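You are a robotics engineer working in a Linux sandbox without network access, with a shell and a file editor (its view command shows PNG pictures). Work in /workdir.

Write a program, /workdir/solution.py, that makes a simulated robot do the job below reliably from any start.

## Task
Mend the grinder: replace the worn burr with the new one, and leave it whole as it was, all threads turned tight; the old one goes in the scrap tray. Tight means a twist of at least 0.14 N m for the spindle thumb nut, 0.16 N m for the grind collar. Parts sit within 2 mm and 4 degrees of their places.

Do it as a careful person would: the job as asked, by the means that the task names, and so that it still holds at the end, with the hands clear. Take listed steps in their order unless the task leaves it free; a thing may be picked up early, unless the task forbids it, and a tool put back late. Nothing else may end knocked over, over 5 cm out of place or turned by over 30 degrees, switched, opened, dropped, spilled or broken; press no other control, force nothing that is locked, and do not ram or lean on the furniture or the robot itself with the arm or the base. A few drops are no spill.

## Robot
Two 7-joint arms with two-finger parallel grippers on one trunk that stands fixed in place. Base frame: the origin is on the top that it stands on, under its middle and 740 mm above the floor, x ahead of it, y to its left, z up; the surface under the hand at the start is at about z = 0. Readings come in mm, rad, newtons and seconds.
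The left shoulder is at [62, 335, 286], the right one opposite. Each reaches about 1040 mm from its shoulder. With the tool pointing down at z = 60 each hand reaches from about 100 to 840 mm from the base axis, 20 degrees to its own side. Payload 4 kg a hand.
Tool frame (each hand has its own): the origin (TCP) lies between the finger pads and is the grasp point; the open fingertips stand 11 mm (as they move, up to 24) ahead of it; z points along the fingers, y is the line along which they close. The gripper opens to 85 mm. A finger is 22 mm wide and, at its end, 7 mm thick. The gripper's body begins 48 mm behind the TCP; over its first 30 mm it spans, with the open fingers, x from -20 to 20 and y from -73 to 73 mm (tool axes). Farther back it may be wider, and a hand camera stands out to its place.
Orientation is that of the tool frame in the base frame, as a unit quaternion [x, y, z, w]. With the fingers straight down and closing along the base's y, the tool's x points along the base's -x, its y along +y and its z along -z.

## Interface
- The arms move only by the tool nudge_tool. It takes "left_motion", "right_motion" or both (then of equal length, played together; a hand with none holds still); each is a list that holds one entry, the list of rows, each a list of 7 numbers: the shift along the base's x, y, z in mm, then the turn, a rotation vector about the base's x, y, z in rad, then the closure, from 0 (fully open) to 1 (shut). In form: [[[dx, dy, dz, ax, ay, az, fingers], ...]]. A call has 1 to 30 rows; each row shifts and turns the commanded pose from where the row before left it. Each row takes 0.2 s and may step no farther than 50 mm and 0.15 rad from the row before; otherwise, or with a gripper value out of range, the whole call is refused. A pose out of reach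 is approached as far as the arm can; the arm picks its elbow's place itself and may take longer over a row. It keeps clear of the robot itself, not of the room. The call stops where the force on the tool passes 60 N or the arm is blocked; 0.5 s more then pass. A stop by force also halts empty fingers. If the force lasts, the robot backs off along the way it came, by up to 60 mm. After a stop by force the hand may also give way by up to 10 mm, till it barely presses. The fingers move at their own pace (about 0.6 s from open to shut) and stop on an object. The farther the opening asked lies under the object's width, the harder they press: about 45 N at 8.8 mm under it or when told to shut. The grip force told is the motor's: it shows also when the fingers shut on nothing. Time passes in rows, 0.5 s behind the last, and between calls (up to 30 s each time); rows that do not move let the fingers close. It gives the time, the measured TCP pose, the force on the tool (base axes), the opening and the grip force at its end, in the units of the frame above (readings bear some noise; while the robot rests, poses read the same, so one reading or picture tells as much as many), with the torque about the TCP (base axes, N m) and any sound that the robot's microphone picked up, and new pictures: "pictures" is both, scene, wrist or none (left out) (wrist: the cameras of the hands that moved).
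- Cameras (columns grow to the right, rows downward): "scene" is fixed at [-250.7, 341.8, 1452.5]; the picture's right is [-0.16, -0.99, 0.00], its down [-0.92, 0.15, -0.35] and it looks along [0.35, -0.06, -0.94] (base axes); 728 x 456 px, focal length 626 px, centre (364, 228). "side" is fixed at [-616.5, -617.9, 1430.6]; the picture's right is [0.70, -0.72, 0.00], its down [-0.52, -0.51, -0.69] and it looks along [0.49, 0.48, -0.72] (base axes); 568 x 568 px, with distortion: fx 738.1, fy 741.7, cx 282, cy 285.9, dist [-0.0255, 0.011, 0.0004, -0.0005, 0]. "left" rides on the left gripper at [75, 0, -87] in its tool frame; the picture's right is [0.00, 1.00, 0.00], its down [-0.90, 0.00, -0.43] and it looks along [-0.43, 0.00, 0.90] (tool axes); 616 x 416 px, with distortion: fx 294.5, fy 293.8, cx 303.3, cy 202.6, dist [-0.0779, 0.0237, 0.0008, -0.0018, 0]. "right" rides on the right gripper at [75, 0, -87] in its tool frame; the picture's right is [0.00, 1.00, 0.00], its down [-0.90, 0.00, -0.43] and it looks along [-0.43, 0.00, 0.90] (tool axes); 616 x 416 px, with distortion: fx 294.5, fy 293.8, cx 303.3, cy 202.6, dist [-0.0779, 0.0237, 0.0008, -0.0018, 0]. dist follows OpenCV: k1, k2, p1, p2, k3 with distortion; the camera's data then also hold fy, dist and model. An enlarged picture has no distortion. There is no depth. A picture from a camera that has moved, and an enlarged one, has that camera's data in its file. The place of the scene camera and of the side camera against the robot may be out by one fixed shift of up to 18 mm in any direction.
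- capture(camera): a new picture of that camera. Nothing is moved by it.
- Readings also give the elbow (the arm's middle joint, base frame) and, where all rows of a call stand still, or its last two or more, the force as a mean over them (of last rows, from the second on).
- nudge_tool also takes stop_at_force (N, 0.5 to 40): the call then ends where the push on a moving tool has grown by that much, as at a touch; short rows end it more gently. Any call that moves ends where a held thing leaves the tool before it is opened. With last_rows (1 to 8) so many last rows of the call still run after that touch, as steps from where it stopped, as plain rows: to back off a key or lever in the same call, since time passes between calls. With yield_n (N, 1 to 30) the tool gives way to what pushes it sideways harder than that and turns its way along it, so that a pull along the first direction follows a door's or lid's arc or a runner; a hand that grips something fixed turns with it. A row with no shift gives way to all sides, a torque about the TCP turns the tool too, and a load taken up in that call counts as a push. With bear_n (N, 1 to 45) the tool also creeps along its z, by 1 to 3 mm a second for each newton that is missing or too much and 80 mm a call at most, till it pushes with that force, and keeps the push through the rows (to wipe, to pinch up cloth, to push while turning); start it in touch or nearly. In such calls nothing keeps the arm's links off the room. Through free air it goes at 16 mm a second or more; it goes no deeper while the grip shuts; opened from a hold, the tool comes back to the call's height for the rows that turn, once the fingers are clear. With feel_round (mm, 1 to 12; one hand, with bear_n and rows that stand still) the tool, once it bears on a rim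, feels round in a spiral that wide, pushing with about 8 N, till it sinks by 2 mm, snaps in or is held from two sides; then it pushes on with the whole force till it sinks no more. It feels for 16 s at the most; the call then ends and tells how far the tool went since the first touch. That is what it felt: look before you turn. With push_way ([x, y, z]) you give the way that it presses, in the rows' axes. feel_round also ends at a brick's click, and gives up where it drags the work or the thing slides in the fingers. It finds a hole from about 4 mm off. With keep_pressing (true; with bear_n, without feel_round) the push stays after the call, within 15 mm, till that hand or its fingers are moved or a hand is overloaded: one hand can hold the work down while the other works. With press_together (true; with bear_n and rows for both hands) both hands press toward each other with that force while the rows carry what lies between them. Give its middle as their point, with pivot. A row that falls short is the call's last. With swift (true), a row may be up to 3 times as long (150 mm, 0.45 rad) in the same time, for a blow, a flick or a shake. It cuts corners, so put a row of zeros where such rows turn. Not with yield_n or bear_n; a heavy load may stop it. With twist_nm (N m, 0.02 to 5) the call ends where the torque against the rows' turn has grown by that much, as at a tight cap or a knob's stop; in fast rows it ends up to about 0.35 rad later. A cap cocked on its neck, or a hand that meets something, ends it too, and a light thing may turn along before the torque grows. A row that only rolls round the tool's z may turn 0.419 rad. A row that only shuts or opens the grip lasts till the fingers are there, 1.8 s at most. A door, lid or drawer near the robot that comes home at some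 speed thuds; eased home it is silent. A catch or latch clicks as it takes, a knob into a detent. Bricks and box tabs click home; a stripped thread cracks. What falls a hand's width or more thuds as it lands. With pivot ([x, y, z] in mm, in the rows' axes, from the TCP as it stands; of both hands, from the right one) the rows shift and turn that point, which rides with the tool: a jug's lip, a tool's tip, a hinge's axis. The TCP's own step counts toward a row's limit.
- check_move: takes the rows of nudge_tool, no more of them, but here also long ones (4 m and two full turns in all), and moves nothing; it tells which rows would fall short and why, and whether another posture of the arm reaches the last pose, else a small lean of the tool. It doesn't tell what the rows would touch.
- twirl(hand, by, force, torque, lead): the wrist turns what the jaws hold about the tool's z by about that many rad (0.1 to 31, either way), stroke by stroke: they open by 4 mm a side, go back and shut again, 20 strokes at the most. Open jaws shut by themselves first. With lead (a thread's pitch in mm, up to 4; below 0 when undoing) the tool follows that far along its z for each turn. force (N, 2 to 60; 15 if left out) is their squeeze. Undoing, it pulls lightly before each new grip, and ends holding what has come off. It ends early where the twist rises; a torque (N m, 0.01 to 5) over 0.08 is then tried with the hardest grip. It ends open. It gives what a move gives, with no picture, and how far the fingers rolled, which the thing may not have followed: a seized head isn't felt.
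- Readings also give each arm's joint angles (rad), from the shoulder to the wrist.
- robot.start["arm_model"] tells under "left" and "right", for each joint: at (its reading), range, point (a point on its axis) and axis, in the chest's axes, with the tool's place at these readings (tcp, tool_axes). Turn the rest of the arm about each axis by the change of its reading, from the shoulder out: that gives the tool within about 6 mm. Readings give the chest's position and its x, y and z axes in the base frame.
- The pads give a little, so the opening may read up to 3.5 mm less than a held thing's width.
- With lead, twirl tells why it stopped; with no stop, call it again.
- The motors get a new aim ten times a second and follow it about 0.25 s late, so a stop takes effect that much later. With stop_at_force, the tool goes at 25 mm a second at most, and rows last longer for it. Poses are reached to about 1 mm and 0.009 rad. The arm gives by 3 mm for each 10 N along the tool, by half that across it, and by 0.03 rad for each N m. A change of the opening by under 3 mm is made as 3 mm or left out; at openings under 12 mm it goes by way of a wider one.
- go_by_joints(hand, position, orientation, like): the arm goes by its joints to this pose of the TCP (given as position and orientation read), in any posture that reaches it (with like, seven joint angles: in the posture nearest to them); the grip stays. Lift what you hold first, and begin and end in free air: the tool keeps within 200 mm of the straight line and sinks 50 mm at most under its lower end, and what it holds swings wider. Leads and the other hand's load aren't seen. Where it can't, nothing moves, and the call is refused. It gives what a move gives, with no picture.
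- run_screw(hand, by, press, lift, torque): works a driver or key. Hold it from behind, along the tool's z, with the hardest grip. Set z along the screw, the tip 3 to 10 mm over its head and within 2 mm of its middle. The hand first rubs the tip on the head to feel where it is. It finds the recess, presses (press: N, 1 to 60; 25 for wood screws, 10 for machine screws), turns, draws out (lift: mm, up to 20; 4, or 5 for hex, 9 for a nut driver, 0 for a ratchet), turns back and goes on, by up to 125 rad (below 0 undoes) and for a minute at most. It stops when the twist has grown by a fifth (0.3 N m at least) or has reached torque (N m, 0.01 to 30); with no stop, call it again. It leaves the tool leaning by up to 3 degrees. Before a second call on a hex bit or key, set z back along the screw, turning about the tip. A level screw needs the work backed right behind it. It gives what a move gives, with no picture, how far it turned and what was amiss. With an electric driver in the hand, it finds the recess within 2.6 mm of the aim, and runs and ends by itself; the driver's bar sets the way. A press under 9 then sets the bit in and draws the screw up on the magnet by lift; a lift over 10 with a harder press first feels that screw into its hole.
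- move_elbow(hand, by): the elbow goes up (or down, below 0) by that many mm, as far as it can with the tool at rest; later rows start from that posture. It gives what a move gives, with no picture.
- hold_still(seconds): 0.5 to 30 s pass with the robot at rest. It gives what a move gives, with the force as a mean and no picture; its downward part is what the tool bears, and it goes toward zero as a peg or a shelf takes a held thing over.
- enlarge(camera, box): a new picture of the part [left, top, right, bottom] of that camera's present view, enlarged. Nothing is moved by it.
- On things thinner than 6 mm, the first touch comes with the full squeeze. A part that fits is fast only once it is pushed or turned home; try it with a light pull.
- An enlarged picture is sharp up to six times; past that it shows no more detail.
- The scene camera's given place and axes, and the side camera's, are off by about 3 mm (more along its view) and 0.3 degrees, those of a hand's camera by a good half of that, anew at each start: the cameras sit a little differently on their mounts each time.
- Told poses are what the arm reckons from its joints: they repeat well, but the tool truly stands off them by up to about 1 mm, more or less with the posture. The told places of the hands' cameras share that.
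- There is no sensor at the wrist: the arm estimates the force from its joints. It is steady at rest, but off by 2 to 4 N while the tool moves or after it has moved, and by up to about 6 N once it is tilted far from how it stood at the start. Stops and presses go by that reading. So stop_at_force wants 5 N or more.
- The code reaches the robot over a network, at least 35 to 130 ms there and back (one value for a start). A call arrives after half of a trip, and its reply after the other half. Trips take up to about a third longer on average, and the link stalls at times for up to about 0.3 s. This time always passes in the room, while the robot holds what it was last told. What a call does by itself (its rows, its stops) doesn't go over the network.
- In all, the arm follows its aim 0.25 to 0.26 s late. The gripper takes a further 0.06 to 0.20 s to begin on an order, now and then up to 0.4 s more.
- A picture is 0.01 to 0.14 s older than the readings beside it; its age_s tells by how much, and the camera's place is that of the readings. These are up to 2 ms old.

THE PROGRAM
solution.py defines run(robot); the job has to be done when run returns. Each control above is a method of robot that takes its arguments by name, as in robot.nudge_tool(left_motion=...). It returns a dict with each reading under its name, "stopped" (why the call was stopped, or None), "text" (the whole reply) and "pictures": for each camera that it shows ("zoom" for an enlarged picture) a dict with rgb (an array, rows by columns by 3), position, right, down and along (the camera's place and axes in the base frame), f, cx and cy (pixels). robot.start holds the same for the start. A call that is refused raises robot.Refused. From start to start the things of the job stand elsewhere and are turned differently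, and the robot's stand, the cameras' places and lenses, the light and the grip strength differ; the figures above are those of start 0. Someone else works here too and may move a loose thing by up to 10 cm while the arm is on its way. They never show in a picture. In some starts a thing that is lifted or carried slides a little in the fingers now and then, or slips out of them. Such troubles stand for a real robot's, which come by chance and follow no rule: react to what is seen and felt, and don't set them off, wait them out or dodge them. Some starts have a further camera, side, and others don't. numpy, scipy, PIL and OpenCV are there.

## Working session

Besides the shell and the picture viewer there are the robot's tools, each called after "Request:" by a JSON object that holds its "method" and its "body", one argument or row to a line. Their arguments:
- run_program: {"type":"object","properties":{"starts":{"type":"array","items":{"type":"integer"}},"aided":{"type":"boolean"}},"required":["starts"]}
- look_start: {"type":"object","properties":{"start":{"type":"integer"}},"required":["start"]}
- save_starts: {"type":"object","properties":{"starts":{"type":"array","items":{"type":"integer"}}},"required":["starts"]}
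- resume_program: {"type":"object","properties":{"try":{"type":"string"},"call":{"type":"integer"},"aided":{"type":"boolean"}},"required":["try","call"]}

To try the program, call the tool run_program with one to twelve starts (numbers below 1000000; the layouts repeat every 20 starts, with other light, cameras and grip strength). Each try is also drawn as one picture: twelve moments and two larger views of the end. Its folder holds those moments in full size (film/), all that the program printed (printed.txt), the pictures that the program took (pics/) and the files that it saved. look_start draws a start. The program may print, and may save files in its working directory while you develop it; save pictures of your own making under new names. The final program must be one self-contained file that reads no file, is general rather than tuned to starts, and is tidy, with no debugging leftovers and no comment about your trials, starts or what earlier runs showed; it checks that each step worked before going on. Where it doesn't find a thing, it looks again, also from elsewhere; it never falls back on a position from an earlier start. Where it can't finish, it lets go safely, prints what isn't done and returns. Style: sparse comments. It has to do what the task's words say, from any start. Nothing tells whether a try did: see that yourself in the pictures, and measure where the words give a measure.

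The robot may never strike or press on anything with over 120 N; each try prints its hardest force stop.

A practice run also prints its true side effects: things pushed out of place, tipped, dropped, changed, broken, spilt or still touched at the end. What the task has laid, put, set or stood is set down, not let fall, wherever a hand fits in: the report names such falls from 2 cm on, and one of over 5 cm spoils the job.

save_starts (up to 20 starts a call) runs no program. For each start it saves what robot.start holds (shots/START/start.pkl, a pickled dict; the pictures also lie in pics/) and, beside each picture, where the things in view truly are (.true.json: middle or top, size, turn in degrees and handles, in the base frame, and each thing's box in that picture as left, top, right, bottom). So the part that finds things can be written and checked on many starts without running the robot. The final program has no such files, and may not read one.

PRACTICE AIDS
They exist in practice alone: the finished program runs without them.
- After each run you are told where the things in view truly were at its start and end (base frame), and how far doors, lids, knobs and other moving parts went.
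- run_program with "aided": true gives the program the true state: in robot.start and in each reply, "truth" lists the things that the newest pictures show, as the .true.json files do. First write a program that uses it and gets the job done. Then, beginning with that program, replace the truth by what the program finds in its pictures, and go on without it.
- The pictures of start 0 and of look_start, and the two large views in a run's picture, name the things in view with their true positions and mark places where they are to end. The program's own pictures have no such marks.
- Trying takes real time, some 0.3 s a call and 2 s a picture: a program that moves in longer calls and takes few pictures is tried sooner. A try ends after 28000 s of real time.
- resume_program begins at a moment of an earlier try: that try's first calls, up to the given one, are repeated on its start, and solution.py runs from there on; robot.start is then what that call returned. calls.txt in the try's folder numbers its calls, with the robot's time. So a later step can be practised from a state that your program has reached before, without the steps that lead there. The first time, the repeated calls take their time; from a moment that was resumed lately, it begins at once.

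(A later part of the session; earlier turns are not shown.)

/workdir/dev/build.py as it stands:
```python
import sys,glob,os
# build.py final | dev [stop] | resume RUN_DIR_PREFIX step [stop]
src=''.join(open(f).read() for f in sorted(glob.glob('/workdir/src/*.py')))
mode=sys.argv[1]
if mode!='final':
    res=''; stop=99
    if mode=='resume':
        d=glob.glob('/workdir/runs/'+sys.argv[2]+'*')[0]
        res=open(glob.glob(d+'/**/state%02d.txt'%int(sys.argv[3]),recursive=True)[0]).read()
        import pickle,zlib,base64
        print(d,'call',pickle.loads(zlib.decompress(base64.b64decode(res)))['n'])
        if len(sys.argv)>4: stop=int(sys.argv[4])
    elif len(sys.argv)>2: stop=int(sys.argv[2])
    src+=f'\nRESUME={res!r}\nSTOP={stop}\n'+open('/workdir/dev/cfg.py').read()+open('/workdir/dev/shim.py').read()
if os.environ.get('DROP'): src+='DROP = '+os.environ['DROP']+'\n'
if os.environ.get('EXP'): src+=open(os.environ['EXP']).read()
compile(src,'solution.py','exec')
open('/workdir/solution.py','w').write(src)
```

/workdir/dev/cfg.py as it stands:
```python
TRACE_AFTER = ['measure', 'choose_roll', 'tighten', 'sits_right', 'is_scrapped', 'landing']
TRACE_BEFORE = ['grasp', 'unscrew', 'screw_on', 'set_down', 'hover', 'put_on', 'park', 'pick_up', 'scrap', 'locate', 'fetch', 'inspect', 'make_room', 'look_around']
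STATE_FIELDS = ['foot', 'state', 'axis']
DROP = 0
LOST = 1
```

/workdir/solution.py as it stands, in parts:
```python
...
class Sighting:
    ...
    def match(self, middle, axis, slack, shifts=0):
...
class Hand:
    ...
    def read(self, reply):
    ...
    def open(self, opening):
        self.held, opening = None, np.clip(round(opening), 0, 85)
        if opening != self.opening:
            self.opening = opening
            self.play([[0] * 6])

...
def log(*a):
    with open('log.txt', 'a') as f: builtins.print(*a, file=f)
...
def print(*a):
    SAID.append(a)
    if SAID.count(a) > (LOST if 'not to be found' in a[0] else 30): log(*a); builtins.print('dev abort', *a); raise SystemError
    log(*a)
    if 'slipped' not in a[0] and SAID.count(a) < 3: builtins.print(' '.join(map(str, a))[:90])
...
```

Request:
{"method": "run_program", "body": {
  "starts": [202,230,59,211,212,205],
  "aided": true
}}

```text
start 202: the program ran to its end; ended at 962 s after 644 calls; force stops 0; side effects: none; picture: runs/037_start202/film.png
truly, at the start (base frame, mm): new burr middle [400.0, 22.0, 11.0], turned 121.0 degrees; amber bean hopper middle [328.0, 124.0, 179.0], turned -85.0 degrees; timber hopper lid middle [328.0, 124.0, 215.0], turned -85.0 degrees; grind collar middle [328.0, 124.0, 139.0], turned -85.0 degrees; decaf scrap top [218.0, -102.0, 4.0], turned -65.0 degrees; decaf grinder body middle [306.0, 122.0, 79.0], turned -85.0 degrees; scrap tray middle [218.0, -102.0, 13.0], turned -65.0 degrees; grinder leaflet middle [548.0, 340.0, 133.0], turned -77.0 degrees
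truly, at the end (base frame, mm): new burr middle [328.0, 124.0, 137.0], turned 44.0 degrees; outer burr ring middle [328.0, 125.0, 137.0], turned -85.0 degrees; amber bean hopper middle [328.0, 124.0, 179.0], turned -86.0 degrees; timber hopper lid middle [328.0, 125.0, 215.0], turned -85.0 degrees; spindle thumb nut middle [328.0, 124.0, 156.0], turned -126.0 degrees; grind collar middle [328.0, 124.0, 139.0], turned -168.0 degrees; worn burr middle [224.0, -96.0, 15.0], turned -106.0 degrees; decaf scrap top [218.0, -102.0, 4.0], turned -65.0 degrees; scrap tray middle [218.0, -102.0, 13.0], turned -65.0 degrees; decaf grinder body middle [306.0, 122.0, 79.0], turned -85.0 degrees
kind 2
Setback: the grinder is not to be seen
Setback: the grinder is not to be seen
The grinder is mended.

start 230: the program ran to its end; ended at 928 s after 657 calls; force stops 0; side effects: none; picture: runs/037_start230/film.png
truly, at the start (base frame, mm): new burr middle [146.0, 46.0, 11.0], turned -58.0 degrees; amber bean hopper middle [252.0, 204.0, 179.0], turned -76.0 degrees; timber hopper lid middle [252.0, 204.0, 215.0], turned -76.0 degrees; grind collar middle [252.0, 204.0, 139.0], turned -76.0 degrees; decaf scrap top [330.0, -75.0, 4.0], turned -76.0 degrees; grinder leaflet middle [409.0, 612.0, 133.0], turned -84.0 degrees; scrap tray middle [330.0, -75.0, 13.0], turned -76.0 degrees; decaf grinder body middle [230.0, 199.0, 79.0], turned -76.0 degrees
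truly, at the end (base frame, mm): new burr middle [253.0, 201.0, 137.0], turned -25.0 degrees; outer burr ring middle [252.0, 201.0, 137.0], turned -99.0 degrees; amber bean hopper middle [253.0, 201.0, 179.0], turned -75.0 degrees; timber hopper lid middle [253.0, 201.0, 215.0], turned -77.0 degrees; grind collar middle [253.0, 201.0, 139.0], turned -159.0 degrees; worn burr middle [332.0, -72.0, 15.0], turned -103.0 degrees; decaf scrap top [330.0, -75.0, 4.0], turned -76.0 degrees; scrap tray middle [330.0, -75.0, 13.0], turned -76.0 degrees; decaf grinder body middle [231.0, 196.0, 79.0], turned -77.0 degrees
kind 1
Setback: the grinder is not to be seen
Setback: the hopper does not sit right
The grinder is mended.

start 59: the program ran to its end; ended at 915 s after 622 calls; force stops 0; side effects: none; picture: runs/037_start59/film.png
truly, at the start (base frame, mm): new burr middle [287.0, 2.0, 11.0], turned 112.0 degrees; amber bean hopper middle [251.0, 130.0, 179.0], turned -90.0 degrees; timber hopper lid middle [251.0, 130.0, 215.0], turned -90.0 degrees; grind collar middle [251.0, 130.0, 139.0], turned -90.0 degrees; decaf scrap top [260.0, -160.0, 4.0], turned -90.0 degrees; scrap tray middle [260.0, -160.0, 13.0], turned -90.0 degrees; decaf grinder body middle [228.0, 130.0, 79.0], turned -90.0 degrees
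truly, at the end (base frame, mm): new burr middle [251.0, 131.0, 137.0], turned 95.0 degrees; outer burr ring middle [251.0, 131.0, 137.0], turned -91.0 degrees; amber bean hopper middle [251.0, 131.0, 179.0], turned -90.0 degrees; timber hopper lid middle [251.0, 131.0, 215.0], turned -91.0 degrees; spindle thumb nut middle [251.0, 130.0, 156.0], turned -112.0 degrees; grind collar middle [251.0, 130.0, 139.0], turned 155.0 degrees; worn burr middle [259.0, -157.0, 15.0], turned -117.0 degrees; decaf scrap top [260.0, -160.0, 4.0], turned -90.0 degrees; scrap tray middle [260.0, -160.0, 13.0], turned -90.0 degrees; decaf grinder body middle [228.0, 130.0, 79.0], turned -90.0 degrees
kind 0
The grinder is mended.

start 211: the program ran to its end; ended at 1391 s after 960 calls; force stops 0; side effects: none; picture: runs/037_start211/film.png
truly, at the start (base frame, mm): new burr middle [509.0, 121.0, 11.0], turned -140.0 degrees; amber bean hopper middle [550.0, -103.0, 179.0], turned 175.0 degrees; timber hopper lid middle [550.0, -103.0, 215.0], turned 175.0 degrees; grind collar middle [550.0, -103.0, 139.0], turned 175.0 degrees; decaf scrap top [260.0, -86.0, 4.0], turned 175.0 degrees; decaf grinder body middle [552.0, -81.0, 79.0], turned 175.0 degrees; scrap tray middle [260.0, -86.0, 13.0], turned 175.0 degrees
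truly, at the end (base frame, mm): new burr middle [550.0, -104.0, 137.0], turned 161.0 degrees; amber bean hopper middle [550.0, -102.0, 179.0], turned -168.0 degrees; timber hopper lid middle [550.0, -103.0, 215.0], turned 174.0 degrees; grind collar middle [550.0, -103.0, 139.0], turned 92.0 degrees; worn burr middle [261.0, -84.0, 15.0], turned -159.0 degrees; decaf scrap top [260.0, -86.0, 4.0], turned 175.0 degrees; scrap tray middle [260.0, -86.0, 13.0], turned 175.0 degrees; decaf grinder body middle [552.0, -81.0, 79.0], turned 175.0 degrees
kind 0
Setback: the collar is not to be found
The grinder is mended.

start 212: the program ran to its end; ended at 1014 s after 695 calls; force stops 0; side effects: none; picture: runs/037_start212/film.png
truly, at the start (base frame, mm): new burr middle [337.0, -59.0, 11.0], turned 134.0 degrees; amber bean hopper middle [144.0, 84.0, 179.0], turned 15.0 degrees; timber hopper lid middle [144.0, 84.0, 215.0], turned 15.0 degrees; grind collar middle [144.0, 84.0, 139.0], turned 15.0 degrees; decaf scrap top [422.0, 167.0, 4.0], turned 15.0 degrees; scrap tray middle [422.0, 167.0, 13.0], turned 15.0 degrees
truly, at the end (base frame, mm): new burr middle [144.0, 83.0, 137.0], turned 108.0 degrees; outer burr ring middle [145.0, 84.0, 137.0], turned 14.0 degrees; amber bean hopper middle [144.0, 83.0, 179.0], turned 20.0 degrees; timber hopper lid middle [144.0, 84.0, 215.0], turned 19.0 degrees; spindle thumb nut middle [144.0, 83.0, 156.0], turned -20.0 degrees; grind collar middle [144.0, 83.0, 139.0], turned -46.0 degrees; worn burr middle [416.0, 168.0, 15.0], turned 8.0 degrees; decaf scrap top [422.0, 167.0, 4.0], turned 15.0 degrees; scrap tray middle [422.0, 167.0, 13.0], turned 15.0 degrees; decaf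 grinder body middle [150.0, 62.0, 79.0], turned 15.0 degrees
kind 2
Setback: the grinder is not to be seen
Setback: the grinder is not to be seen
Setback: the collar does not go on
The grinder is mended.

start 205: the program ran to its end; ended at 1066 s after 712 calls; force stops 0; side effects: none; picture: runs/037_start205/film.png
truly, at the start (base frame, mm): new burr middle [233.0, -6.0, 11.0], turned 176.0 degrees; amber bean hopper middle [341.0, 191.0, 179.0], turned -79.0 degrees; timber hopper lid middle [341.0, 191.0, 215.0], turned -79.0 degrees; grind collar middle [341.0, 191.0, 139.0], turned -79.0 degrees; decaf scrap top [407.0, -91.0, 4.0], turned -79.0 degrees; grinder leaflet middle [404.0, 534.0, 133.0], turned -88.0 degrees; decaf grinder body middle [319.0, 187.0, 79.0], turned -79.0 degrees; scrap tray middle [407.0, -91.0, 13.0], turned -79.0 degrees
truly, at the end (base frame, mm): new burr middle [341.0, 192.0, 137.0], turned -146.0 degrees; outer burr ring middle [341.0, 192.0, 137.0], turned -72.0 degrees; amber bean hopper middle [341.0, 191.0, 179.0], turned -84.0 degrees; timber hopper lid middle [341.0, 191.0, 215.0], turned -83.0 degrees; spindle thumb nut middle [341.0, 191.0, 155.0], turned -123.0 degrees; grind collar middle [341.0, 191.0, 139.0], turned -44.0 degrees; worn burr middle [404.0, -96.0, 15.0], turned -101.0 degrees; decaf scrap top [407.0, -91.0, 4.0], turned -79.0 degrees; scrap tray middle [407.0, -91.0, 13.0], turned -79.0 degrees; decaf grinder body middle [319.0, 187.0, 79.0], turned -79.0 degrees
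kind 0
Setback: the hopper does not go on
Setback: the hopper does not go on
The grinder is mended.
```

```bash
cd /workdir && grep -n "TRUTH body\|STEP\|Setback\|FORCED" runs/037_start230/log.txt | cut -c1-160
```

```text
7:        TRUTH body [230.0, 199.0, 79.0] 0 -76.0
8:STEP 0 find the grinder call 0 t 0 cpu 0.4
20:Setback: the grinder is not to be seen
51:STEP 1 take off the lid call 30 t 34.4 cpu 4.0
90:STEP 2 take off the hopper call 52 t 57.6 cpu 5.2
135:STEP 3 take off the collar call 76 t 83.8 cpu 6.7
213:STEP 4 take off the ring call 131 t 177.5 cpu 8.4
253:STEP 5 take off the nut call 155 t 203.7 cpu 10.0
370:STEP 6 scrap the worn burr call 246 t 369.1 cpu 11.6
422:STEP 7 fit the new burr call 276 t 397.2 cpu 13.4
423:FORCED bring_in new burr
519:STEP 8 fit the nut call 338 t 475.9 cpu 25.3
643:STEP 9 fit the ring call 436 t 644.3 cpu 27.4
644:FORCED bring_in ring
734:STEP 10 fit the collar call 495 t 725.8 cpu 42.6
820:STEP 11 fit the hopper call 557 t 826.3 cpu 45.0
859:        TRUTH body [231.0, 196.0, 79.0] 0 -77.0
867:Setback: the hopper does not sit right
944:STEP 12 fit the lid call 624 t 894.0 cpu 50.5
985:STEP 13 check the scrap tray call 648 t 919.1 cpu 52.3
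```

```bash
cd /workdir && n=$(grep -n "does not go on" runs/037_start205/log.txt | head -1 | cut -d: -f1); sed -n "$((n-42)),$((n+6))p" runs/037_start205/log.txt | grep -v " check " | cut -c1-330
```

```text
    #589 t899.9 r n3 d[-21.  -39.8  32.1] a-0.20 o77  -> [319.7, 150.4, 228.8] w 77.2 g 0.2 F [-0.3, 1.6, -1.3] Mz 0.17 q7 0.059 el 7 
    #590 t899.9 enlarge {'camera': 'right', 'box': [185, 46, 420, 205]}
  < find_face (collar [340.6  190.65 157.  ] 12) = ([340.66 190.46 157.05] 0.98)
  < measure (collar [340.6  190.65 121.  ]) = [340.66 190.45 121.  ]
  < sits_right (collar) = True
STEP 11 fit the hopper call 590 t 899.9 cpu 47.9
  > pick_up (hopper)
    #591 t901.2 r n1 d[0. 0. 0.] a0.00 o76  -> [319.7, 150.4, 228.9] w 77.2 g 0.3 F [-0.8, 0.2, -1.0] Mz 0.19 q7 0.059 el 7 
  < choose_roll (hopper [543.83 -51.57   0.  ]) = 0.00
    #594 t904.4 r n9 d[ 185.4 -225.2  -35.9] a-0.55 o76  -> [505.3, -74.7, 193.3] w 77.2 g 0.1 F [-0.3, 0.2, 0.8] Mz 0.04 q7 0.147 el 32 
    #595 t905.6 r n3 d[ -0.    0.  -65.1] a-0.00 o76  -> [505.3, -74.6, 127.8] w 77.2 g 0.0 F [1.4, 2.3, 1.6] Mz 0.2 q7 0.164 el 31 
    #596 t905.6 enlarge {'camera': 'right', 'box': [154, 26, 451, 226]}
  < find_face (hopper [543.83 -51.57  56.  ] 24) = ([544.18 -51.74  56.06] 0.98)
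  < measure (hopper [543.83 -51.57   0.  ] (0.00)) = [544.17 -51.74   0.  ]
    #597 t905.6 capture {'camera': 'right'}
  > grasp (hopper 0.00)
    #598 t907.5 r n3 d[39.1 22.7  0. ] a-0.00 o76  -> [544.0, -52.3, 127.9] w 77.2 g 0.0 F [-0.4, -1.2, -0.7] Mz 0.11 q7 0.15 el 31 
    #599 t908.5 r n2 d[  0.    0.1 -42. ] a-0.00 o76  -> [544.2, -51.7, 86.4] w 77.2 g 0.0 F [0.1, 2.1, 2.0] Mz 0.1 q7 0.159 el 31 
    #600 t910.7 r n8 d[  0.    0.  -37.1] a0.00 o76 {'stop_at_force': 9} -> [544.1, -52.0, 48.7] w 77.2 g 0.0 F [0.8, -0.2, 1.9] Mz 0.04 q7 0.185 el 35 
    #601 t911.7 r n1 d[0. 0. 0.] a0.00 o44  -> [544.1, -52.0, 49.8] w 57.6 g 41.1 F [-0.3, -0.1, 1.5] Mz 0.0 q7 0.185 el 35 
  > put_on (hopper collar)
    #603 t914.2 r n8 d[ -0.    0.  185.8] a0.00 o44  -> [543.7, -52.0, 235.2] w 57.6 g 41.0 F [0.2, 0.4, -0.1] Mz 0.04 q7 0.126 el 27 
        TRUTH hopper [545.0, -51.0, 202.0] 0 -111.0
    #604 t917.2 r n12 d[-224.5  202.6   -0.1] a0.55 o44  -> [319.0, 151.0, 235.1] w 56.9 g 41.1 F [0.3, -0.1, 0.8] Mz 0.1 q7 0.049 el 8 
        TRUTH hopper [320.0, 152.0, 200.0] 0 -84.0
    #605 t918.2 r n1 d[ 0.1 -0.  -5.9] a0.00 o44  -> [319.4, 150.9, 228.9] w 56.9 g 40.6 F [-1.0, 0.8, 0.8] Mz 0.21 q7 0.049 el 7 
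        TRUTH hopper [320.0, 152.0, 194.0] 0 -84.0
    #606 t918.2 enlarge {'camera': 'right', 'box': [186, 47, 420, 206]}
  < find_face (collar [340.6  190.65 157.  ] 12) = ([340.76 190.62 156.93] 0.92)
  < measure (collar [340.6  190.65 121.  ]) = [340.76 190.63 121.  ]
    #607 t920.0 r n3 d[21.2 39.7  0. ] a0.00 o44  -> [341.5, 190.1, 228.3] w 56.9 g 40.7 F [0.4, 0.3, 1.8] Mz 0.18 q7 0.047 el 7 
        TRUTH hopper [342.0, 191.0, 193.0] 0 -84.0
    #608 t920.9 r n1 d[ -0.1   0.1 -10.9] a0.00 o44  -> [340.5, 190.2, 217.7] w 56.9 g 41.1 F [-0.1, -2.2, 0.4] Mz 0.28 q7 0.049 el 8 
        TRUTH hopper [341.0, 191.0, 183.0] 0 -83.0
    #609 t922.3 r n8 d[  0.   0. -22.] a0.00 o44 {'stop_at_force': 6} -> [340.9, 190.3, 214.6] w 56.9 g 41.0 F [0.0, -0.5, 2.0] Mz 0.22 q7 0.051 el 7 ["stopped in row 4 (right hand): the force on the tool changed by as much as was asked; the commanded pose now lies on the row's line, as far along as t"]
        TRUTH hopper [341.0, 191.0, 179.0] 0 -83.0
    #610 t939.7 r n2 d[0. 0. 0.] a0.00 o44 {'bear_n': 12, 'feel_round': 3} -> [341.6, 190.7, 214.8] w 56.9 g 40.9 F [-0.9, 0.9, 3.9] Mz 0.07 q7 0.091 el 2 ['the right tool went since the first touch: [0.9, 0.4, 0.2]']
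        TRUTH hopper [342.0, 191.0, 180.0] 1 -80.0
Setback: the hopper does not go on
    #611 t941.1 r n4 d[ 0.  0. 60.] a-0.00 o44  -> [342.3, 189.9, 273.2] w 56.9 g 40.7 F [0.1, -0.2, 1.2] Mz 0.03 q7 0.059 el 2 
        TRUTH hopper [342.0, 190.0, 238.0] 1 -82.0
  > park (hopper)
        TRUTH hopper [342.0, 190.0, 237.0] 1 -82.0
  < choose_roll (hopper [248.   0.   0.] [..]) = 0.00
```

```bash
cd /workdir && sed -n 826,868p runs/037_start230/log.txt | grep -v " check " | cut -c1-260
```

```text
    #561 t830.3 r n9 d[ 194.5 -216.8  -36.1] a-0.59 o76  -> [432.1, -55.0, 193.4] w 77.3 g 0.1 F [-1.1, -1.3, 1.2] Mz 0.05 q7 -0.038 el -20 
    #562 t831.5 r n3 d[ -0.    0.  -65.1] a0.00 o76  -> [431.3, -55.2, 127.5] w 77.3 g 0.1 F [0.0, -1.0, 3.0] Mz -0.15 q7 -0.052 el -21 
    #563 t831.5 enlarge {'camera': 'right', 'box': [155, 24, 452, 225]}
  < find_face (hopper [467.77 -27.75  56.  ] 24) = ([468.78 -27.52  55.93] 0.99)
  < measure (hopper [467.77 -27.75   0.  ] (0.00)) = [468.79 -27.51   0.  ]
    #564 t831.5 capture {'camera': 'right'}
  > grasp (hopper 0.00)
    #565 t833.1 r n3 d[37.  27.5  0. ] a-0.00 o76  -> [468.9, -27.8, 127.3] w 77.3 g 0.0 F [-0.9, -0.3, 1.5] Mz 0.03 q7 -0.049 el -21 
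    #566 t834.0 r n2 d[ -0.    0.  -41.8] a-0.00 o76  -> [468.9, -27.1, 86.0] w 77.3 g 0.0 F [-0.2, -1.7, 3.1] Mz -0.01 q7 -0.056 el -22 
    #567 t836.2 r n8 d[  0.   0. -37.] a0.00 o76 {'stop_at_force': 9} -> [469.1, -27.0, 49.1] w 77.3 g 0.1 F [0.3, -0.5, 1.6] Mz 0.02 q7 -0.07 el -20 
    #568 t837.3 r n1 d[0. 0. 0.] a0.00 o44  -> [469.1, -27.1, 49.1] w 56.7 g 45.7 F [0.0, -0.2, 2.1] Mz 0.18 q7 -0.07 el -20 
        TRUTH hopper [469.0, -27.0, 28.0] 0 -109.0
  > put_on (hopper collar)
    #570 t839.5 r n7 d[  0.   -0.  179.1] a-0.00 o44  -> [468.5, -27.6, 229.1] w 56.7 g 45.6 F [1.1, -0.6, 0.7] Mz 0.07 q7 -0.042 el -18 
        TRUTH hopper [468.0, -28.0, 208.0] 0 -109.0
    #571 t842.4 r n12 d[-231.4  189.4    0.7] a0.59 o44  -> [237.2, 161.8, 229.8] w 56.7 g 45.9 F [0.8, -0.9, 1.1] Mz 0.0 q7 -0.126 el -44 
        TRUTH hopper [237.0, 161.0, 209.0] 0 -76.0
    #572 t842.4 enlarge {'camera': 'right', 'box': [186, 47, 419, 204]}
  < find_face (collar [252.22 204.42 157.  ] 12) = ([252.07 204.26 157.01] 0.96)
  < measure (collar [252.22 204.42 121.  ]) = [252.07 204.26 121.  ]
    #573 t844.0 r n3 d[14.9 42.7  0. ] a0.00 o44  -> [252.6, 204.4, 229.0] w 56.7 g 46.1 F [-0.7, -1.1, 1.2] Mz 0.11 q7 -0.119 el -42 
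        TRUTH hopper [252.0, 204.0, 208.0] 0 -76.0
    #574 t844.7 r n1 d[ -0.1   0.  -11.1] a0.00 o44  -> [252.4, 204.2, 218.8] w 56.7 g 45.9 F [0.6, 0.3, 1.1] Mz -0.04 q7 -0.12 el -42 
        TRUTH hopper [252.0, 204.0, 197.0] 0 -76.0
    #575 t847.1 r n8 d[  0.    0.  -22.1] a0.00 o44 {'stop_at_force': 6} -> [252.6, 204.0, 200.5] w 56.7 g 45.5 F [0.3, -1.7, 2.5] Mz 0.08 q7 -0.126 el -43 ["stopped in row 8 (right hand): the force on the tool changed by as much as was asked; the commanded po
        TRUTH hopper [252.0, 204.0, 179.0] 0 -76.0
    #576 t848.2 r n1 d[0. 0. 0.] a0.00 o76  -> [252.2, 204.4, 200.5] w 76.0 g 0.1 F [-0.5, 1.1, 1.2] Mz -0.02 q7 -0.127 el -43 
        TRUTH new burr [253.0, 201.0, 137.0] 0 -25.0
        TRUTH ring [252.0, 201.0, 137.0] 0 -99.0
        TRUTH hopper [253.0, 202.0, 179.0] 0 -75.0
        TRUTH nut [253.0, 201.0, 156.0] 0 -118.0
        TRUTH collar [253.0, 201.0, 139.0] 0 -159.0
        TRUTH body [231.0, 196.0, 79.0] 0 -77.0
    #577 t849.4 r n3 d[ 0.  -0.  46.5] a0.00 o76  -> [252.3, 204.4, 247.7] w 76.0 g 0.1 F [0.3, 0.0, 0.0] Mz -0.15 q7 -0.113 el -41 
    #579 t850.7 r n3 d[-15.1 -42.8  31.9] a0.00 o76  -> [237.2, 161.2, 279.1] w 76.0 g 0.1 F [0.2, -0.3, 0.1] Mz 0.03 q7 -0.115 el -41 
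    #580 t850.7 enlarge {'camera': 'right', 'box': [186, 46, 417, 203]}
  < find_face (hopper [252.07 204.26 207.  ] 12) = ([252.63 202.07 207.16] 0.98)
  < measure (hopper [252.07 204.26 151.  ]) = [252.62 202.04 151.  ]
  < sits_right (hopper) = False
Setback: the hopper does not sit right
    #581 t852.1 r n1 d[0. 0. 0.] a0.00 o85  -> [237.0, 161.4, 278.9] w 84.8 g 0.1 F [0.3, 0.0, -0.1] Mz 0.05 q7 -0.115 el -41 
```

```bash
cd /workdir && n=$(grep -n "does not go on" runs/037_start205/log.txt | tail -1 | cut -d: -f1); sed -n "$((n-26)),$((n))p" runs/037_start205/log.txt | grep -v " check " | cut -c1-230; echo; n=$(grep -n "does not go on" runs/037_start212/log.txt | tail -1 | cut -d: -f1); sed -n "$((n-26)),$((n))p" runs/037_start212/log.txt | grep -v " check " | cut -c1-230
```

```text
  < measure (hopper [248.45  -0.61   0.  ] (0.00)) = [248.54  -0.38   0.  ]
    #629 t955.7 capture {'camera': 'right'}
  > grasp (hopper 0.00)
    #630 t957.5 r n3 d[21.8 39.7  0. ] a0.00 o76  -> [248.6, -0.2, 128.0] w 75.2 g 0.1 F [-0.5, 1.7, 1.3] Mz 0.13 q7 0.026 el -2 
    #631 t958.7 r n2 d[ -0.  -0. -42.] a0.00 o76  -> [249.0, -0.7, 85.7] w 75.2 g 0.1 F [0.0, 1.0, 0.6] Mz 0.14 q7 0.028 el -3 
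    #632 t960.9 r n8 d[  0.   0. -37.] a0.00 o76 {'stop_at_force': 9} -> [248.4, -0.9, 49.4] w 75.2 g 0.0 F [2.3, 1.3, 2.0] Mz 0.04 q7 0.026 el -4 
    #633 t962.1 r n1 d[0. 0. 0.] a0.00 o44  -> [248.4, -1.0, 49.3] w 56.9 g 40.8 F [2.3, 1.1, 2.3] Mz 0.05 q7 0.026 el -4 
  > put_on (hopper collar)
    #635 t964.6 r n8 d[  0.   -0.  185.3] a0.00 o44  -> [248.5, -0.8, 234.9] w 56.9 g 41.1 F [0.4, 1.6, -0.5] Mz 0.17 q7 0.01 el -4 
        TRUTH hopper [249.0, 1.0, 210.0] 0 -86.0
    #636 t966.8 r n7 d[ 71.2 151.3  -0.1] a0.02 o44  -> [320.1, 150.9, 235.0] w 56.9 g 40.4 F [0.4, 0.6, 2.1] Mz 0.11 q7 0.019 el -2 
        TRUTH hopper [321.0, 152.0, 211.0] 1 -84.0
    #637 t967.6 r n1 d[-0.1 -0.  -5.4] a0.00 o44  -> [319.9, 151.1, 229.0] w 56.9 g 40.7 F [-0.6, 0.3, -0.1] Mz 0.07 q7 0.019 el -2 
        TRUTH hopper [321.0, 152.0, 205.0] 1 -84.0
    #638 t967.6 enlarge {'camera': 'right', 'box': [185, 47, 420, 206]}
  < find_face (collar [340.76 190.63 157.  ] 12) = ([340.75 190.51 156.95] 0.94)
  < measure (collar [340.76 190.63 121.  ]) = [340.75 190.52 121.  ]
    #639 t969.4 r n3 d[20.6 39.   0. ] a0.00 o44  -> [340.6, 189.7, 228.7] w 56.9 g 40.1 F [0.3, 1.1, 0.8] Mz 0.07 q7 0.017 el -2 
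        TRUTH hopper [341.0, 191.0, 204.0] 1 -84.0
    #640 t970.3 r n1 d[ -0.   0. -11.] a0.00 o44  -> [340.4, 189.9, 217.8] w 56.9 g 41.2 F [1.2, 0.9, -0.3] Mz 0.06 q7 0.017 el -2 
        TRUTH hopper [341.0, 191.0, 193.0] 1 -84.0
    #641 t972.3 r n8 d[  0.   0. -22.] a0.00 o44 {'stop_at_force': 6} -> [340.6, 190.0, 204.2] w 56.9 g 40.3 F [0.4, -0.8, 4.4] Mz 0.23 q7 0.017 el -2 ["stopped in row 7 (right hand): the force on the tool changed by as much as wa
        TRUTH hopper [341.0, 191.0, 180.0] 1 -84.0
    #642 t989.5 r n2 d[0. 0. 0.] a0.00 o44 {'bear_n': 12, 'feel_round': 3} -> [338.3, 190.9, 204.5] w 56.9 g 40.8 F [5.9, -4.5, 10.4] Mz 0.14 q7 0.009 el 2 ['the right tool went since the first touch: [-2.4, 0.9, 0.5]']
        TRUTH hopper [339.0, 192.0, 180.0] 2 -83.0
Setback: the hopper does not go on

  < find_face (collar [456.09 -83.9   36.  ] 24) = ([456.14 -83.95  36.  ] 0.96)
  < measure (collar [456.09 -83.9    0.  ] (0.00)) = [456.14 -83.95   0.  ]
    #515 t759.4 capture {'camera': 'right'}
  > grasp (collar 0.00)
    #516 t761.3 r n3 d[38.  24.2  0. ] a0.00 o77  -> [455.5, -84.1, 107.5] w 77.1 g 0.1 F [0.5, -0.6, -0.8] Mz 0.03 q7 0.042 el 3 
    #517 t762.3 r n2 d[  0.1   0.  -41.8] a0.00 o77  -> [456.2, -83.9, 66.3] w 77.1 g 0.1 F [-0.1, -0.5, -0.3] Mz 0.02 q7 0.044 el 3 
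    #518 t764.5 r n8 d[  0.   0. -39.] a0.00 o77 {'stop_at_force': 9} -> [456.1, -84.2, 27.1] w 77.1 g 0.0 F [0.2, -0.8, -0.5] Mz 0.0 q7 0.045 el 2 
    #519 t765.5 r n1 d[0. 0. 0.] a0.00 o45  -> [455.9, -84.2, 27.1] w 58.9 g 43.7 F [-0.2, -1.2, -0.1] Mz 0.03 q7 0.047 el 2 
  > put_on (collar ring)
    #521 t768.0 r n8 d[  0.    0.  185.1] a0.00 o45  -> [456.3, -84.0, 212.4] w 58.9 g 43.5 F [1.5, 0.5, -1.9] Mz -0.04 q7 0.026 el 1 
        TRUTH collar [456.0, -84.0, 204.0] 0 -114.0
    #522 t771.2 r n13 d[-320.6  123.5    9.9] a0.81 o45  -> [135.4, 39.2, 221.7] w 58.9 g 44.2 F [0.9, 0.7, -2.0] Mz 0.06 q7 -0.075 el -30 
        TRUTH collar [135.0, 39.0, 213.0] 0 -67.0
    #523 t771.2 enlarge {'camera': 'right', 'box': [202, 56, 404, 192]}
        TRUTH collar [136.0, 40.0, 213.0] 0 -67.0
  < find_face (ring [144.16  83.69 150.  ] 12) = ([144.51  84.09 149.95] 0.95)
  < measure (ring [144.16  83.69 123.  ]) = [144.51  84.1  123.  ]
    #524 t773.0 r n3 d[ 8.5 43.9  0. ] a-0.00 o45  -> [144.4, 83.6, 221.6] w 58.9 g 43.6 F [0.3, -0.3, -2.1] Mz 0.0 q7 -0.096 el -34 
        TRUTH collar [144.0, 84.0, 213.0] 0 -67.0
    #525 t774.3 r n3 d[ -0.   -0.  -36.9] a-0.00 o45  -> [144.1, 83.5, 184.8] w 58.9 g 44.2 F [-0.2, -0.3, -1.1] Mz 0.04 q7 -0.115 el -37 
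        TRUTH collar [144.0, 83.0, 171.0] 0 -67.0
    #526 t777.2 r n13 d[  0.    0.  -36.5] a0.00 o45 {'stop_at_force': 6} -> [144.0, 84.6, 157.2] w 58.9 g 43.7 F [1.7, -0.5, 0.5] Mz 0.24 q7 -0.131 el -39 ["stopped in row 12 (right hand): the force on the tool changed by as much
        TRUTH new burr [144.0, 83.0, 137.0] 0 108.0
        TRUTH collar [144.0, 84.0, 144.0] 0 -67.0
    #527 t794.4 r n2 d[0. 0. 0.] a0.00 o45 {'bear_n': 12, 'feel_round': 3} -> [143.9, 84.6, 157.0] w 58.9 g 43.7 F [-4.0, -0.6, 6.4] Mz 0.02 q7 -0.106 el -41 ['the right tool went since the first touch: [-0.1, 0.0, -0.2]']
Setback: the collar does not go on
```

```bash
cd /workdir && python3 - <<'EOF'
import re,glob,numpy as np
for d in sorted(glob.glob('runs/037_*')):
    L=open(d+'/log.txt').read().split('\n'); out=[]
    for i,l in enumerate(L):
        m=re.match(r'\s+< tighten \((\w+)\) = (\w+)',l)
        if not m: continue
        seq=[]
        for k in L[i-1::-1]:
            if 'TRUTH' in k: continue
            if ' a-0.04 ' in k: seq.append((float(re.search(r' g ([\d.]+)',k)[1]),float(re.search(r'Mz (-?[\d.]+)',k)[1])))
            elif ' n1 ' not in k: break
        seq=seq[::-1]; idle=[b for a,b in seq if a<10]; on=[b for a,b in seq if a>=10]
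        out.append(f"{m[1]} {m[2]} steps {len(on)} last {np.round(np.array(on[-3:])-np.mean(idle),2)}")
    print(d,'|',' | '.join(out), '| crack' if any('crack' in l for l in L) else '')
EOF
python3 dev/build.py final && cmp solution.py old/solution_036.py && echo same-as-036
```

```text
runs/037_start202 | nut True steps 22 last [0.13 0.29 0.48] | collar True steps 6 last [-0.09  0.49  1.46] 
runs/037_start205 | nut True steps 2 last [0.47 0.44] | collar True steps 2 last [0.63 1.31] 
runs/037_start211 | nut True steps 3 last [0.16 0.41 0.45] | collar True steps 5 last [-0.03 -0.04  1.  ] 
runs/037_start212 | nut True steps 3 last [0.03 0.43 0.41] | collar True steps 2 last [0.24 0.61] 
runs/037_start230 | nut True steps 2 last [0.31 0.45] | collar True steps 2 last [0.7  0.65] 
runs/037_start59 | nut True steps 17 last [0.01 0.32 0.35] | collar True steps 2 last [0.51 0.53] 
same-as-036
```

Request:
{"method": "run_program", "body": {
  "starts": [120,121,122,123,124,125,126,127,128,129],
  "aided": false
}}

```text
start 120: the program ran to its end; ended at 809 s after 538 calls; force stops 0; side effects: none; picture: runs/038_start120/film.png
truly, at the start (base frame, mm): new burr middle [86.0, -58.0, 11.0], turned 42.0 degrees; amber bean hopper middle [212.0, 174.0, 179.0], turned -78.0 degrees; timber hopper lid middle [212.0, 174.0, 215.0], turned -78.0 degrees; grind collar middle [212.0, 174.0, 139.0], turned -78.0 degrees; decaf scrap top [268.0, 15.0, 4.0], turned 2.0 degrees; grinder leaflet middle [352.0, 534.0, 133.0], turned -91.0 degrees; scrap tray middle [268.0, 15.0, 13.0], turned 2.0 degrees; decaf grinder body middle [190.0, 170.0, 79.0], turned -78.0 degrees
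truly, at the end (base frame, mm): new burr middle [211.0, 175.0, 137.0], turned 154.0 degrees; amber bean hopper middle [212.0, 174.0, 179.0], turned -77.0 degrees; timber hopper lid middle [212.0, 175.0, 215.0], turned -77.0 degrees; grind collar middle [212.0, 174.0, 139.0], turned -160.0 degrees; worn burr middle [271.0, 12.0, 15.0], turned -92.0 degrees; decaf scrap top [268.0, 15.0, 4.0], turned 2.0 degrees; scrap tray middle [268.0, 15.0, 13.0], turned 2.0 degrees; decaf grinder body middle [190.0, 170.0, 79.0], turned -78.0 degrees
The grinder is mended.

start 121: the program ran to its end; ended at 770 s after 528 calls; force stops 0; side effects: none; picture: runs/038_start121/film.png
truly, at the start (base frame, mm): new burr middle [150.0, 27.0, 11.0], turned 151.0 degrees; amber bean hopper middle [234.0, 204.0, 179.0], turned -83.0 degrees; timber hopper lid middle [234.0, 204.0, 215.0], turned -83.0 degrees; grind collar middle [234.0, 204.0, 139.0], turned -83.0 degrees; decaf scrap top [278.0, -83.0, 4.0], turned -83.0 degrees; grinder leaflet middle [343.0, 594.0, 133.0], turned -71.0 degrees; decaf grinder body middle [212.0, 201.0, 79.0], turned -83.0 degrees; scrap tray middle [278.0, -83.0, 13.0], turned -83.0 degrees
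truly, at the end (base frame, mm): new burr middle [234.0, 204.0, 137.0], turned 165.0 degrees; amber bean hopper middle [234.0, 204.0, 179.0], turned -83.0 degrees; timber hopper lid middle [234.0, 204.0, 215.0], turned -84.0 degrees; grind collar middle [234.0, 204.0, 139.0], turned -165.0 degrees; worn burr middle [284.0, -84.0, 15.0], turned -125.0 degrees; decaf scrap top [278.0, -83.0, 4.0], turned -83.0 degrees; scrap tray middle [278.0, -83.0, 13.0], turned -83.0 degrees; decaf grinder body middle [212.0, 201.0, 79.0], turned -83.0 degrees
The grinder is mended.

start 122: the program ran to its end; ended at 892 s after 612 calls; force stops 0; side effects: none; picture: runs/038_start122/film.png
truly, at the start (base frame, mm): new burr middle [400.0, 22.0, 11.0], turned 121.0 degrees; amber bean hopper middle [328.0, 124.0, 179.0], turned -85.0 degrees; timber hopper lid middle [328.0, 124.0, 215.0], turned -85.0 degrees; grind collar middle [328.0, 124.0, 139.0], turned -85.0 degrees; decaf scrap top [218.0, -102.0, 4.0], turned -65.0 degrees; decaf grinder body middle [306.0, 122.0, 79.0], turned -85.0 degrees; grinder leaflet middle [548.0, 340.0, 133.0], turned -77.0 degrees; scrap tray middle [218.0, -102.0, 13.0], turned -65.0 degrees
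truly, at the end (base frame, mm): new burr middle [328.0, 124.0, 137.0], turned -101.0 degrees; amber bean hopper middle [328.0, 124.0, 179.0], turned -86.0 degrees; timber hopper lid middle [328.0, 124.0, 215.0], turned -85.0 degrees; grind collar middle [328.0, 124.0, 139.0], turned -168.0 degrees; worn burr middle [212.0, -108.0, 15.0], turned -105.0 degrees; decaf scrap top [218.0, -102.0, 4.0], turned -65.0 degrees; scrap tray middle [218.0, -102.0, 13.0], turned -65.0 degrees; decaf grinder body middle [306.0, 122.0, 79.0], turned -85.0 degrees
Setback: the fingers missed the new burr
The grinder is mended.

start 123: the program ran to its end; ended at 811 s after 545 calls; force stops 0; side effects: none; picture: runs/038_start123/film.png
truly, at the start (base frame, mm): new burr middle [6.0, 111.0, 11.0], turned 68.0 degrees; amber bean hopper middle [267.0, 247.0, 179.0], turned -88.0 degrees; timber hopper lid middle [267.0, 247.0, 215.0], turned -88.0 degrees; grind collar middle [267.0, 247.0, 139.0], turned -88.0 degrees; decaf scrap top [286.0, -43.0, 4.0], turned -88.0 degrees; grinder leaflet middle [408.0, 607.0, 133.0], turned -88.0 degrees; scrap tray middle [286.0, -43.0, 13.0], turned -88.0 degrees; decaf grinder body middle [244.0, 246.0, 79.0], turned -88.0 degrees
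truly, at the end (base frame, mm): new burr middle [267.0, 247.0, 137.0], turned 41.0 degrees; amber bean hopper middle [266.0, 247.0, 179.0], turned -88.0 degrees; timber hopper lid middle [267.0, 247.0, 215.0], turned -88.0 degrees; grind collar middle [267.0, 247.0, 139.0], turned -6.0 degrees; worn burr middle [284.0, -48.0, 15.0], turned -107.0 degrees; decaf scrap top [286.0, -43.0, 4.0], turned -88.0 degrees; scrap tray middle [286.0, -43.0, 13.0], turned -88.0 degrees; decaf grinder body middle [244.0, 246.0, 79.0], turned -88.0 degrees
The grinder is mended.

start 124: the program ran to its end; ended at 876 s after 601 calls; force stops 0; side effects: none; picture: runs/038_start124/film.png
truly, at the start (base frame, mm): new burr middle [96.0, -75.0, 11.0], turned 89.0 degrees; amber bean hopper middle [343.0, 28.0, 179.0], turned -99.0 degrees; timber hopper lid middle [343.0, 28.0, 215.0], turned -99.0 degrees; grind collar middle [343.0, 28.0, 139.0], turned -99.0 degrees; decaf scrap top [313.0, -157.0, 4.0], turned -30.0 degrees; decaf grinder body middle [321.0, 31.0, 79.0], turned -99.0 degrees; scrap tray middle [313.0, -157.0, 13.0], turned -30.0 degrees
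truly, at the end (base frame, mm): new burr middle [343.0, 28.0, 137.0], turned 164.0 degrees; amber bean hopper middle [344.0, 28.0, 179.0], turned -99.0 degrees; timber hopper lid middle [344.0, 27.0, 215.0], turned -99.0 degrees; grind collar middle [343.0, 28.0, 139.0], turned -179.0 degrees; worn burr middle [319.0, -157.0, 15.0], turned -116.0 degrees; decaf scrap top [313.0, -157.0, 4.0], turned -30.0 degrees; scrap tray middle [313.0, -157.0, 13.0], turned -30.0 degrees; decaf grinder body middle [321.0, 31.0, 79.0], turned -99.0 degrees
Setback: the fingers missed the nut
The grinder is mended.

start 125: the program ran to its end; ended at 852 s after 605 calls; force stops 0; side effects: none; picture: runs/038_start125/film.png
truly, at the start (base frame, mm): new burr middle [233.0, -6.0, 11.0], turned 176.0 degrees; amber bean hopper middle [341.0, 191.0, 179.0], turned -79.0 degrees; timber hopper lid middle [341.0, 191.0, 215.0], turned -79.0 degrees; grind collar middle [341.0, 191.0, 139.0], turned -79.0 degrees; decaf scrap top [407.0, -92.0, 4.0], turned -79.0 degrees; decaf grinder body middle [319.0, 187.0, 79.0], turned -79.0 degrees; grinder leaflet middle [404.0, 534.0, 133.0], turned -88.0 degrees; scrap tray middle [407.0, -92.0, 13.0], turned -79.0 degrees
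truly, at the end (base frame, mm): new burr middle [341.0, 191.0, 137.0], turned 175.0 degrees; amber bean hopper middle [342.0, 191.0, 179.0], turned -79.0 degrees; timber hopper lid middle [341.0, 191.0, 215.0], turned -83.0 degrees; grind collar middle [341.0, 191.0, 139.0], turned -154.0 degrees; worn burr middle [404.0, -96.0, 15.0], turned -105.0 degrees; decaf scrap top [407.0, -92.0, 4.0], turned -79.0 degrees; scrap tray middle [407.0, -92.0, 13.0], turned -79.0 degrees; decaf grinder body middle [319.0, 187.0, 79.0], turned -79.0 degrees
Setback: the ring slipped out of the fingers
Setback: the ring does not go on
The grinder is mended.

start 126: the program ran to its end; ended at 834 s after 560 calls; force stops 0; side effects: none; picture: runs/038_start126/film.png
truly, at the start (base frame, mm): new burr middle [163.0, 18.0, 11.0], turned 31.0 degrees; amber bean hopper middle [372.0, 185.0, 179.0], turned -90.0 degrees; timber hopper lid middle [372.0, 185.0, 215.0], turned -90.0 degrees; grind collar middle [372.0, 185.0, 139.0], turned -90.0 degrees; decaf scrap top [393.0, 30.0, 4.0], turned -31.0 degrees; decaf grinder body middle [349.0, 185.0, 79.0], turned -90.0 degrees; grinder leaflet middle [599.0, 534.0, 133.0], turned -82.0 degrees
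truly, at the end (base frame, mm): new burr middle [372.0, 185.0, 137.0], turned 15.0 degrees; amber bean hopper middle [372.0, 185.0, 179.0], turned -89.0 degrees; timber hopper lid middle [372.0, 185.0, 215.0], turned -89.0 degrees; grind collar middle [372.0, 185.0, 139.0], turned -173.0 degrees; worn burr middle [392.0, 36.0, 15.0], turned -100.0 degrees; decaf scrap top [393.0, 30.0, 4.0], turned -31.0 degrees; scrap tray middle [393.0, 30.0, 13.0], turned -31.0 degrees; decaf grinder body middle [349.0, 185.0, 79.0], turned -90.0 degrees
The grinder is mended.

start 127: the program ran to its end; ended at 840 s after 529 calls; force stops 0; side effects: none; picture: runs/038_start127/film.png
truly, at the start (base frame, mm): new burr middle [120.0, -21.0, 11.0], turned 128.0 degrees; amber bean hopper middle [275.0, 60.0, 179.0], turned -91.0 degrees; timber hopper lid middle [275.0, 60.0, 215.0], turned -91.0 degrees; grind collar middle [275.0, 60.0, 139.0], turned -91.0 degrees; decaf scrap top [281.0, -230.0, 4.0], turned -91.0 degrees; decaf grinder body middle [253.0, 61.0, 79.0], turned -91.0 degrees; scrap tray middle [281.0, -230.0, 13.0], turned -91.0 degrees
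truly, at the end (base frame, mm): new burr middle [275.0, 61.0, 137.0], turned -179.0 degrees; amber bean hopper middle [275.0, 61.0, 179.0], turned -86.0 degrees; timber hopper lid middle [275.0, 61.0, 215.0], turned -91.0 degrees; grind collar middle [275.0, 61.0, 139.0], turned -173.0 degrees; worn burr middle [283.0, -227.0, 15.0], turned -126.0 degrees; decaf scrap top [281.0, -230.0, 4.0], turned -91.0 degrees; scrap tray middle [281.0, -230.0, 13.0], turned -91.0 degrees; decaf grinder body middle [253.0, 61.0, 79.0], turned -91.0 degrees; grinder leaflet middle [442.0, 448.0, 133.0], turned -79.0 degrees
The grinder is mended.

start 128: the program ran to its end; ended at 846 s after 580 calls; force stops 0; side effects: none; picture: runs/038_start128/film.png
truly, at the start (base frame, mm): new burr middle [126.0, -1.0, 11.0], turned -83.0 degrees; amber bean hopper middle [282.0, 66.0, 179.0], turned -103.0 degrees; timber hopper lid middle [282.0, 66.0, 215.0], turned -103.0 degrees; grind collar middle [282.0, 66.0, 139.0], turned -103.0 degrees; decaf scrap top [109.0, -130.0, 4.0], turned 128.0 degrees; decaf grinder body middle [260.0, 71.0, 79.0], turned -103.0 degrees; grinder leaflet middle [505.0, 332.0, 133.0], turned -97.0 degrees
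truly, at the end (base frame, mm): new burr middle [281.0, 66.0, 137.0], turned -48.0 degrees; amber bean hopper middle [281.0, 65.0, 179.0], turned -62.0 degrees; timber hopper lid middle [282.0, 66.0, 215.0], turned -107.0 degrees; grind collar middle [282.0, 66.0, 139.0], turned 176.0 degrees; worn burr middle [104.0, -131.0, 15.0], turned -104.0 degrees; decaf scrap top [109.0, -130.0, 4.0], turned 128.0 degrees; scrap tray middle [109.0, -130.0, 13.0], turned 128.0 degrees; decaf grinder body middle [260.0, 71.0, 79.0], turned -103.0 degrees
Setback: the lid does not sit right
The grinder is mended.

start 129: the program ran to its end; ended at 801 s after 540 calls; force stops 0; side effects: none; picture: runs/038_start129/film.png
truly, at the start (base frame, mm): new burr middle [433.0, 79.0, 11.0], turned -116.0 degrees; amber bean hopper middle [347.0, 181.0, 179.0], turned -84.0 degrees; timber hopper lid middle [347.0, 181.0, 215.0], turned -84.0 degrees; grind collar middle [347.0, 181.0, 139.0], turned -84.0 degrees; decaf scrap top [298.0, -85.0, 4.0], turned -129.0 degrees; decaf grinder body middle [325.0, 179.0, 79.0], turned -84.0 degrees; scrap tray middle [298.0, -85.0, 13.0], turned -129.0 degrees
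truly, at the end (base frame, mm): new burr middle [347.0, 181.0, 137.0], turned -138.0 degrees; amber bean hopper middle [347.0, 181.0, 179.0], turned -85.0 degrees; timber hopper lid middle [347.0, 181.0, 215.0], turned -84.0 degrees; grind collar middle [347.0, 181.0, 139.0], turned -166.0 degrees; worn burr middle [296.0, -84.0, 15.0], turned -152.0 degrees; decaf scrap top [298.0, -85.0, 4.0], turned -129.0 degrees; scrap tray middle [298.0, -85.0, 13.0], turned -129.0 degrees; decaf grinder body middle [325.0, 179.0, 79.0], turned -84.0 degrees
The grinder is mended.
```

```bash
cd /workdir && cat dev/mont.py; for s in 122 124 125 128; do ls runs/038_start$s/pics/*zoom*.png | wc -l; done; python3 - <<'EOF'
import glob,cv2,numpy as np,os
rows=[]
for s in (122,124,125,128):
    fs=sorted(glob.glob(f'runs/038_start{s}/pics/*zoom*.png'))[-30:]
    ims=[]
    for f in fs:
        im=cv2.resize(cv2.imread(f),(150,101),interpolation=cv2.INTER_AREA)
        cv2.putText(im,f'{s}:'+os.path.basename(f)[:3],(2,11),0,0.38,(0,255,255),1)
        ims.append(im)
    while len(ims)<30: ims.insert(0,np.zeros_like(ims[0]))
    rows+=[np.hstack(ims[i:i+10]) for i in (0,10,20)]+[np.full((6,1500,3),255,np.uint8)]
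cv2.imwrite('v/m038.png',np.vstack(rows))
EOF
```

```text
import sys,glob,cv2,numpy as np
run=sorted(glob.glob('/workdir/runs/'+sys.argv[1]+'*'))[0]
pat=sys.argv[2] if len(sys.argv)>2 else '*zoom*'
cols=int(sys.argv[3]) if len(sys.argv)>3 else 2
sc=float(sys.argv[4]) if len(sys.argv)>4 else 1
fs=[]
for p in pat.split(','): fs+=sorted(glob.glob(run+'/pics/'+p+'.png'))
ims=[]
for f in fs:
    im=cv2.imread(f); im=cv2.resize(im,(int(616*sc),int(416*sc)),interpolation=cv2.INTER_AREA)
    cv2.putText(im,f.split('/')[-1][:-4],(5,18),0,.6,(0,255,255),2); ims.append(im)
while len(ims)%cols: ims.append(ims[0]*0)
cv2.imwrite('/workdir/v/m.png',np.vstack([np.hstack(ims[i:i+cols]) for i in range(0,len(ims),cols)]))
print(len(fs))
39
39
37
35
```

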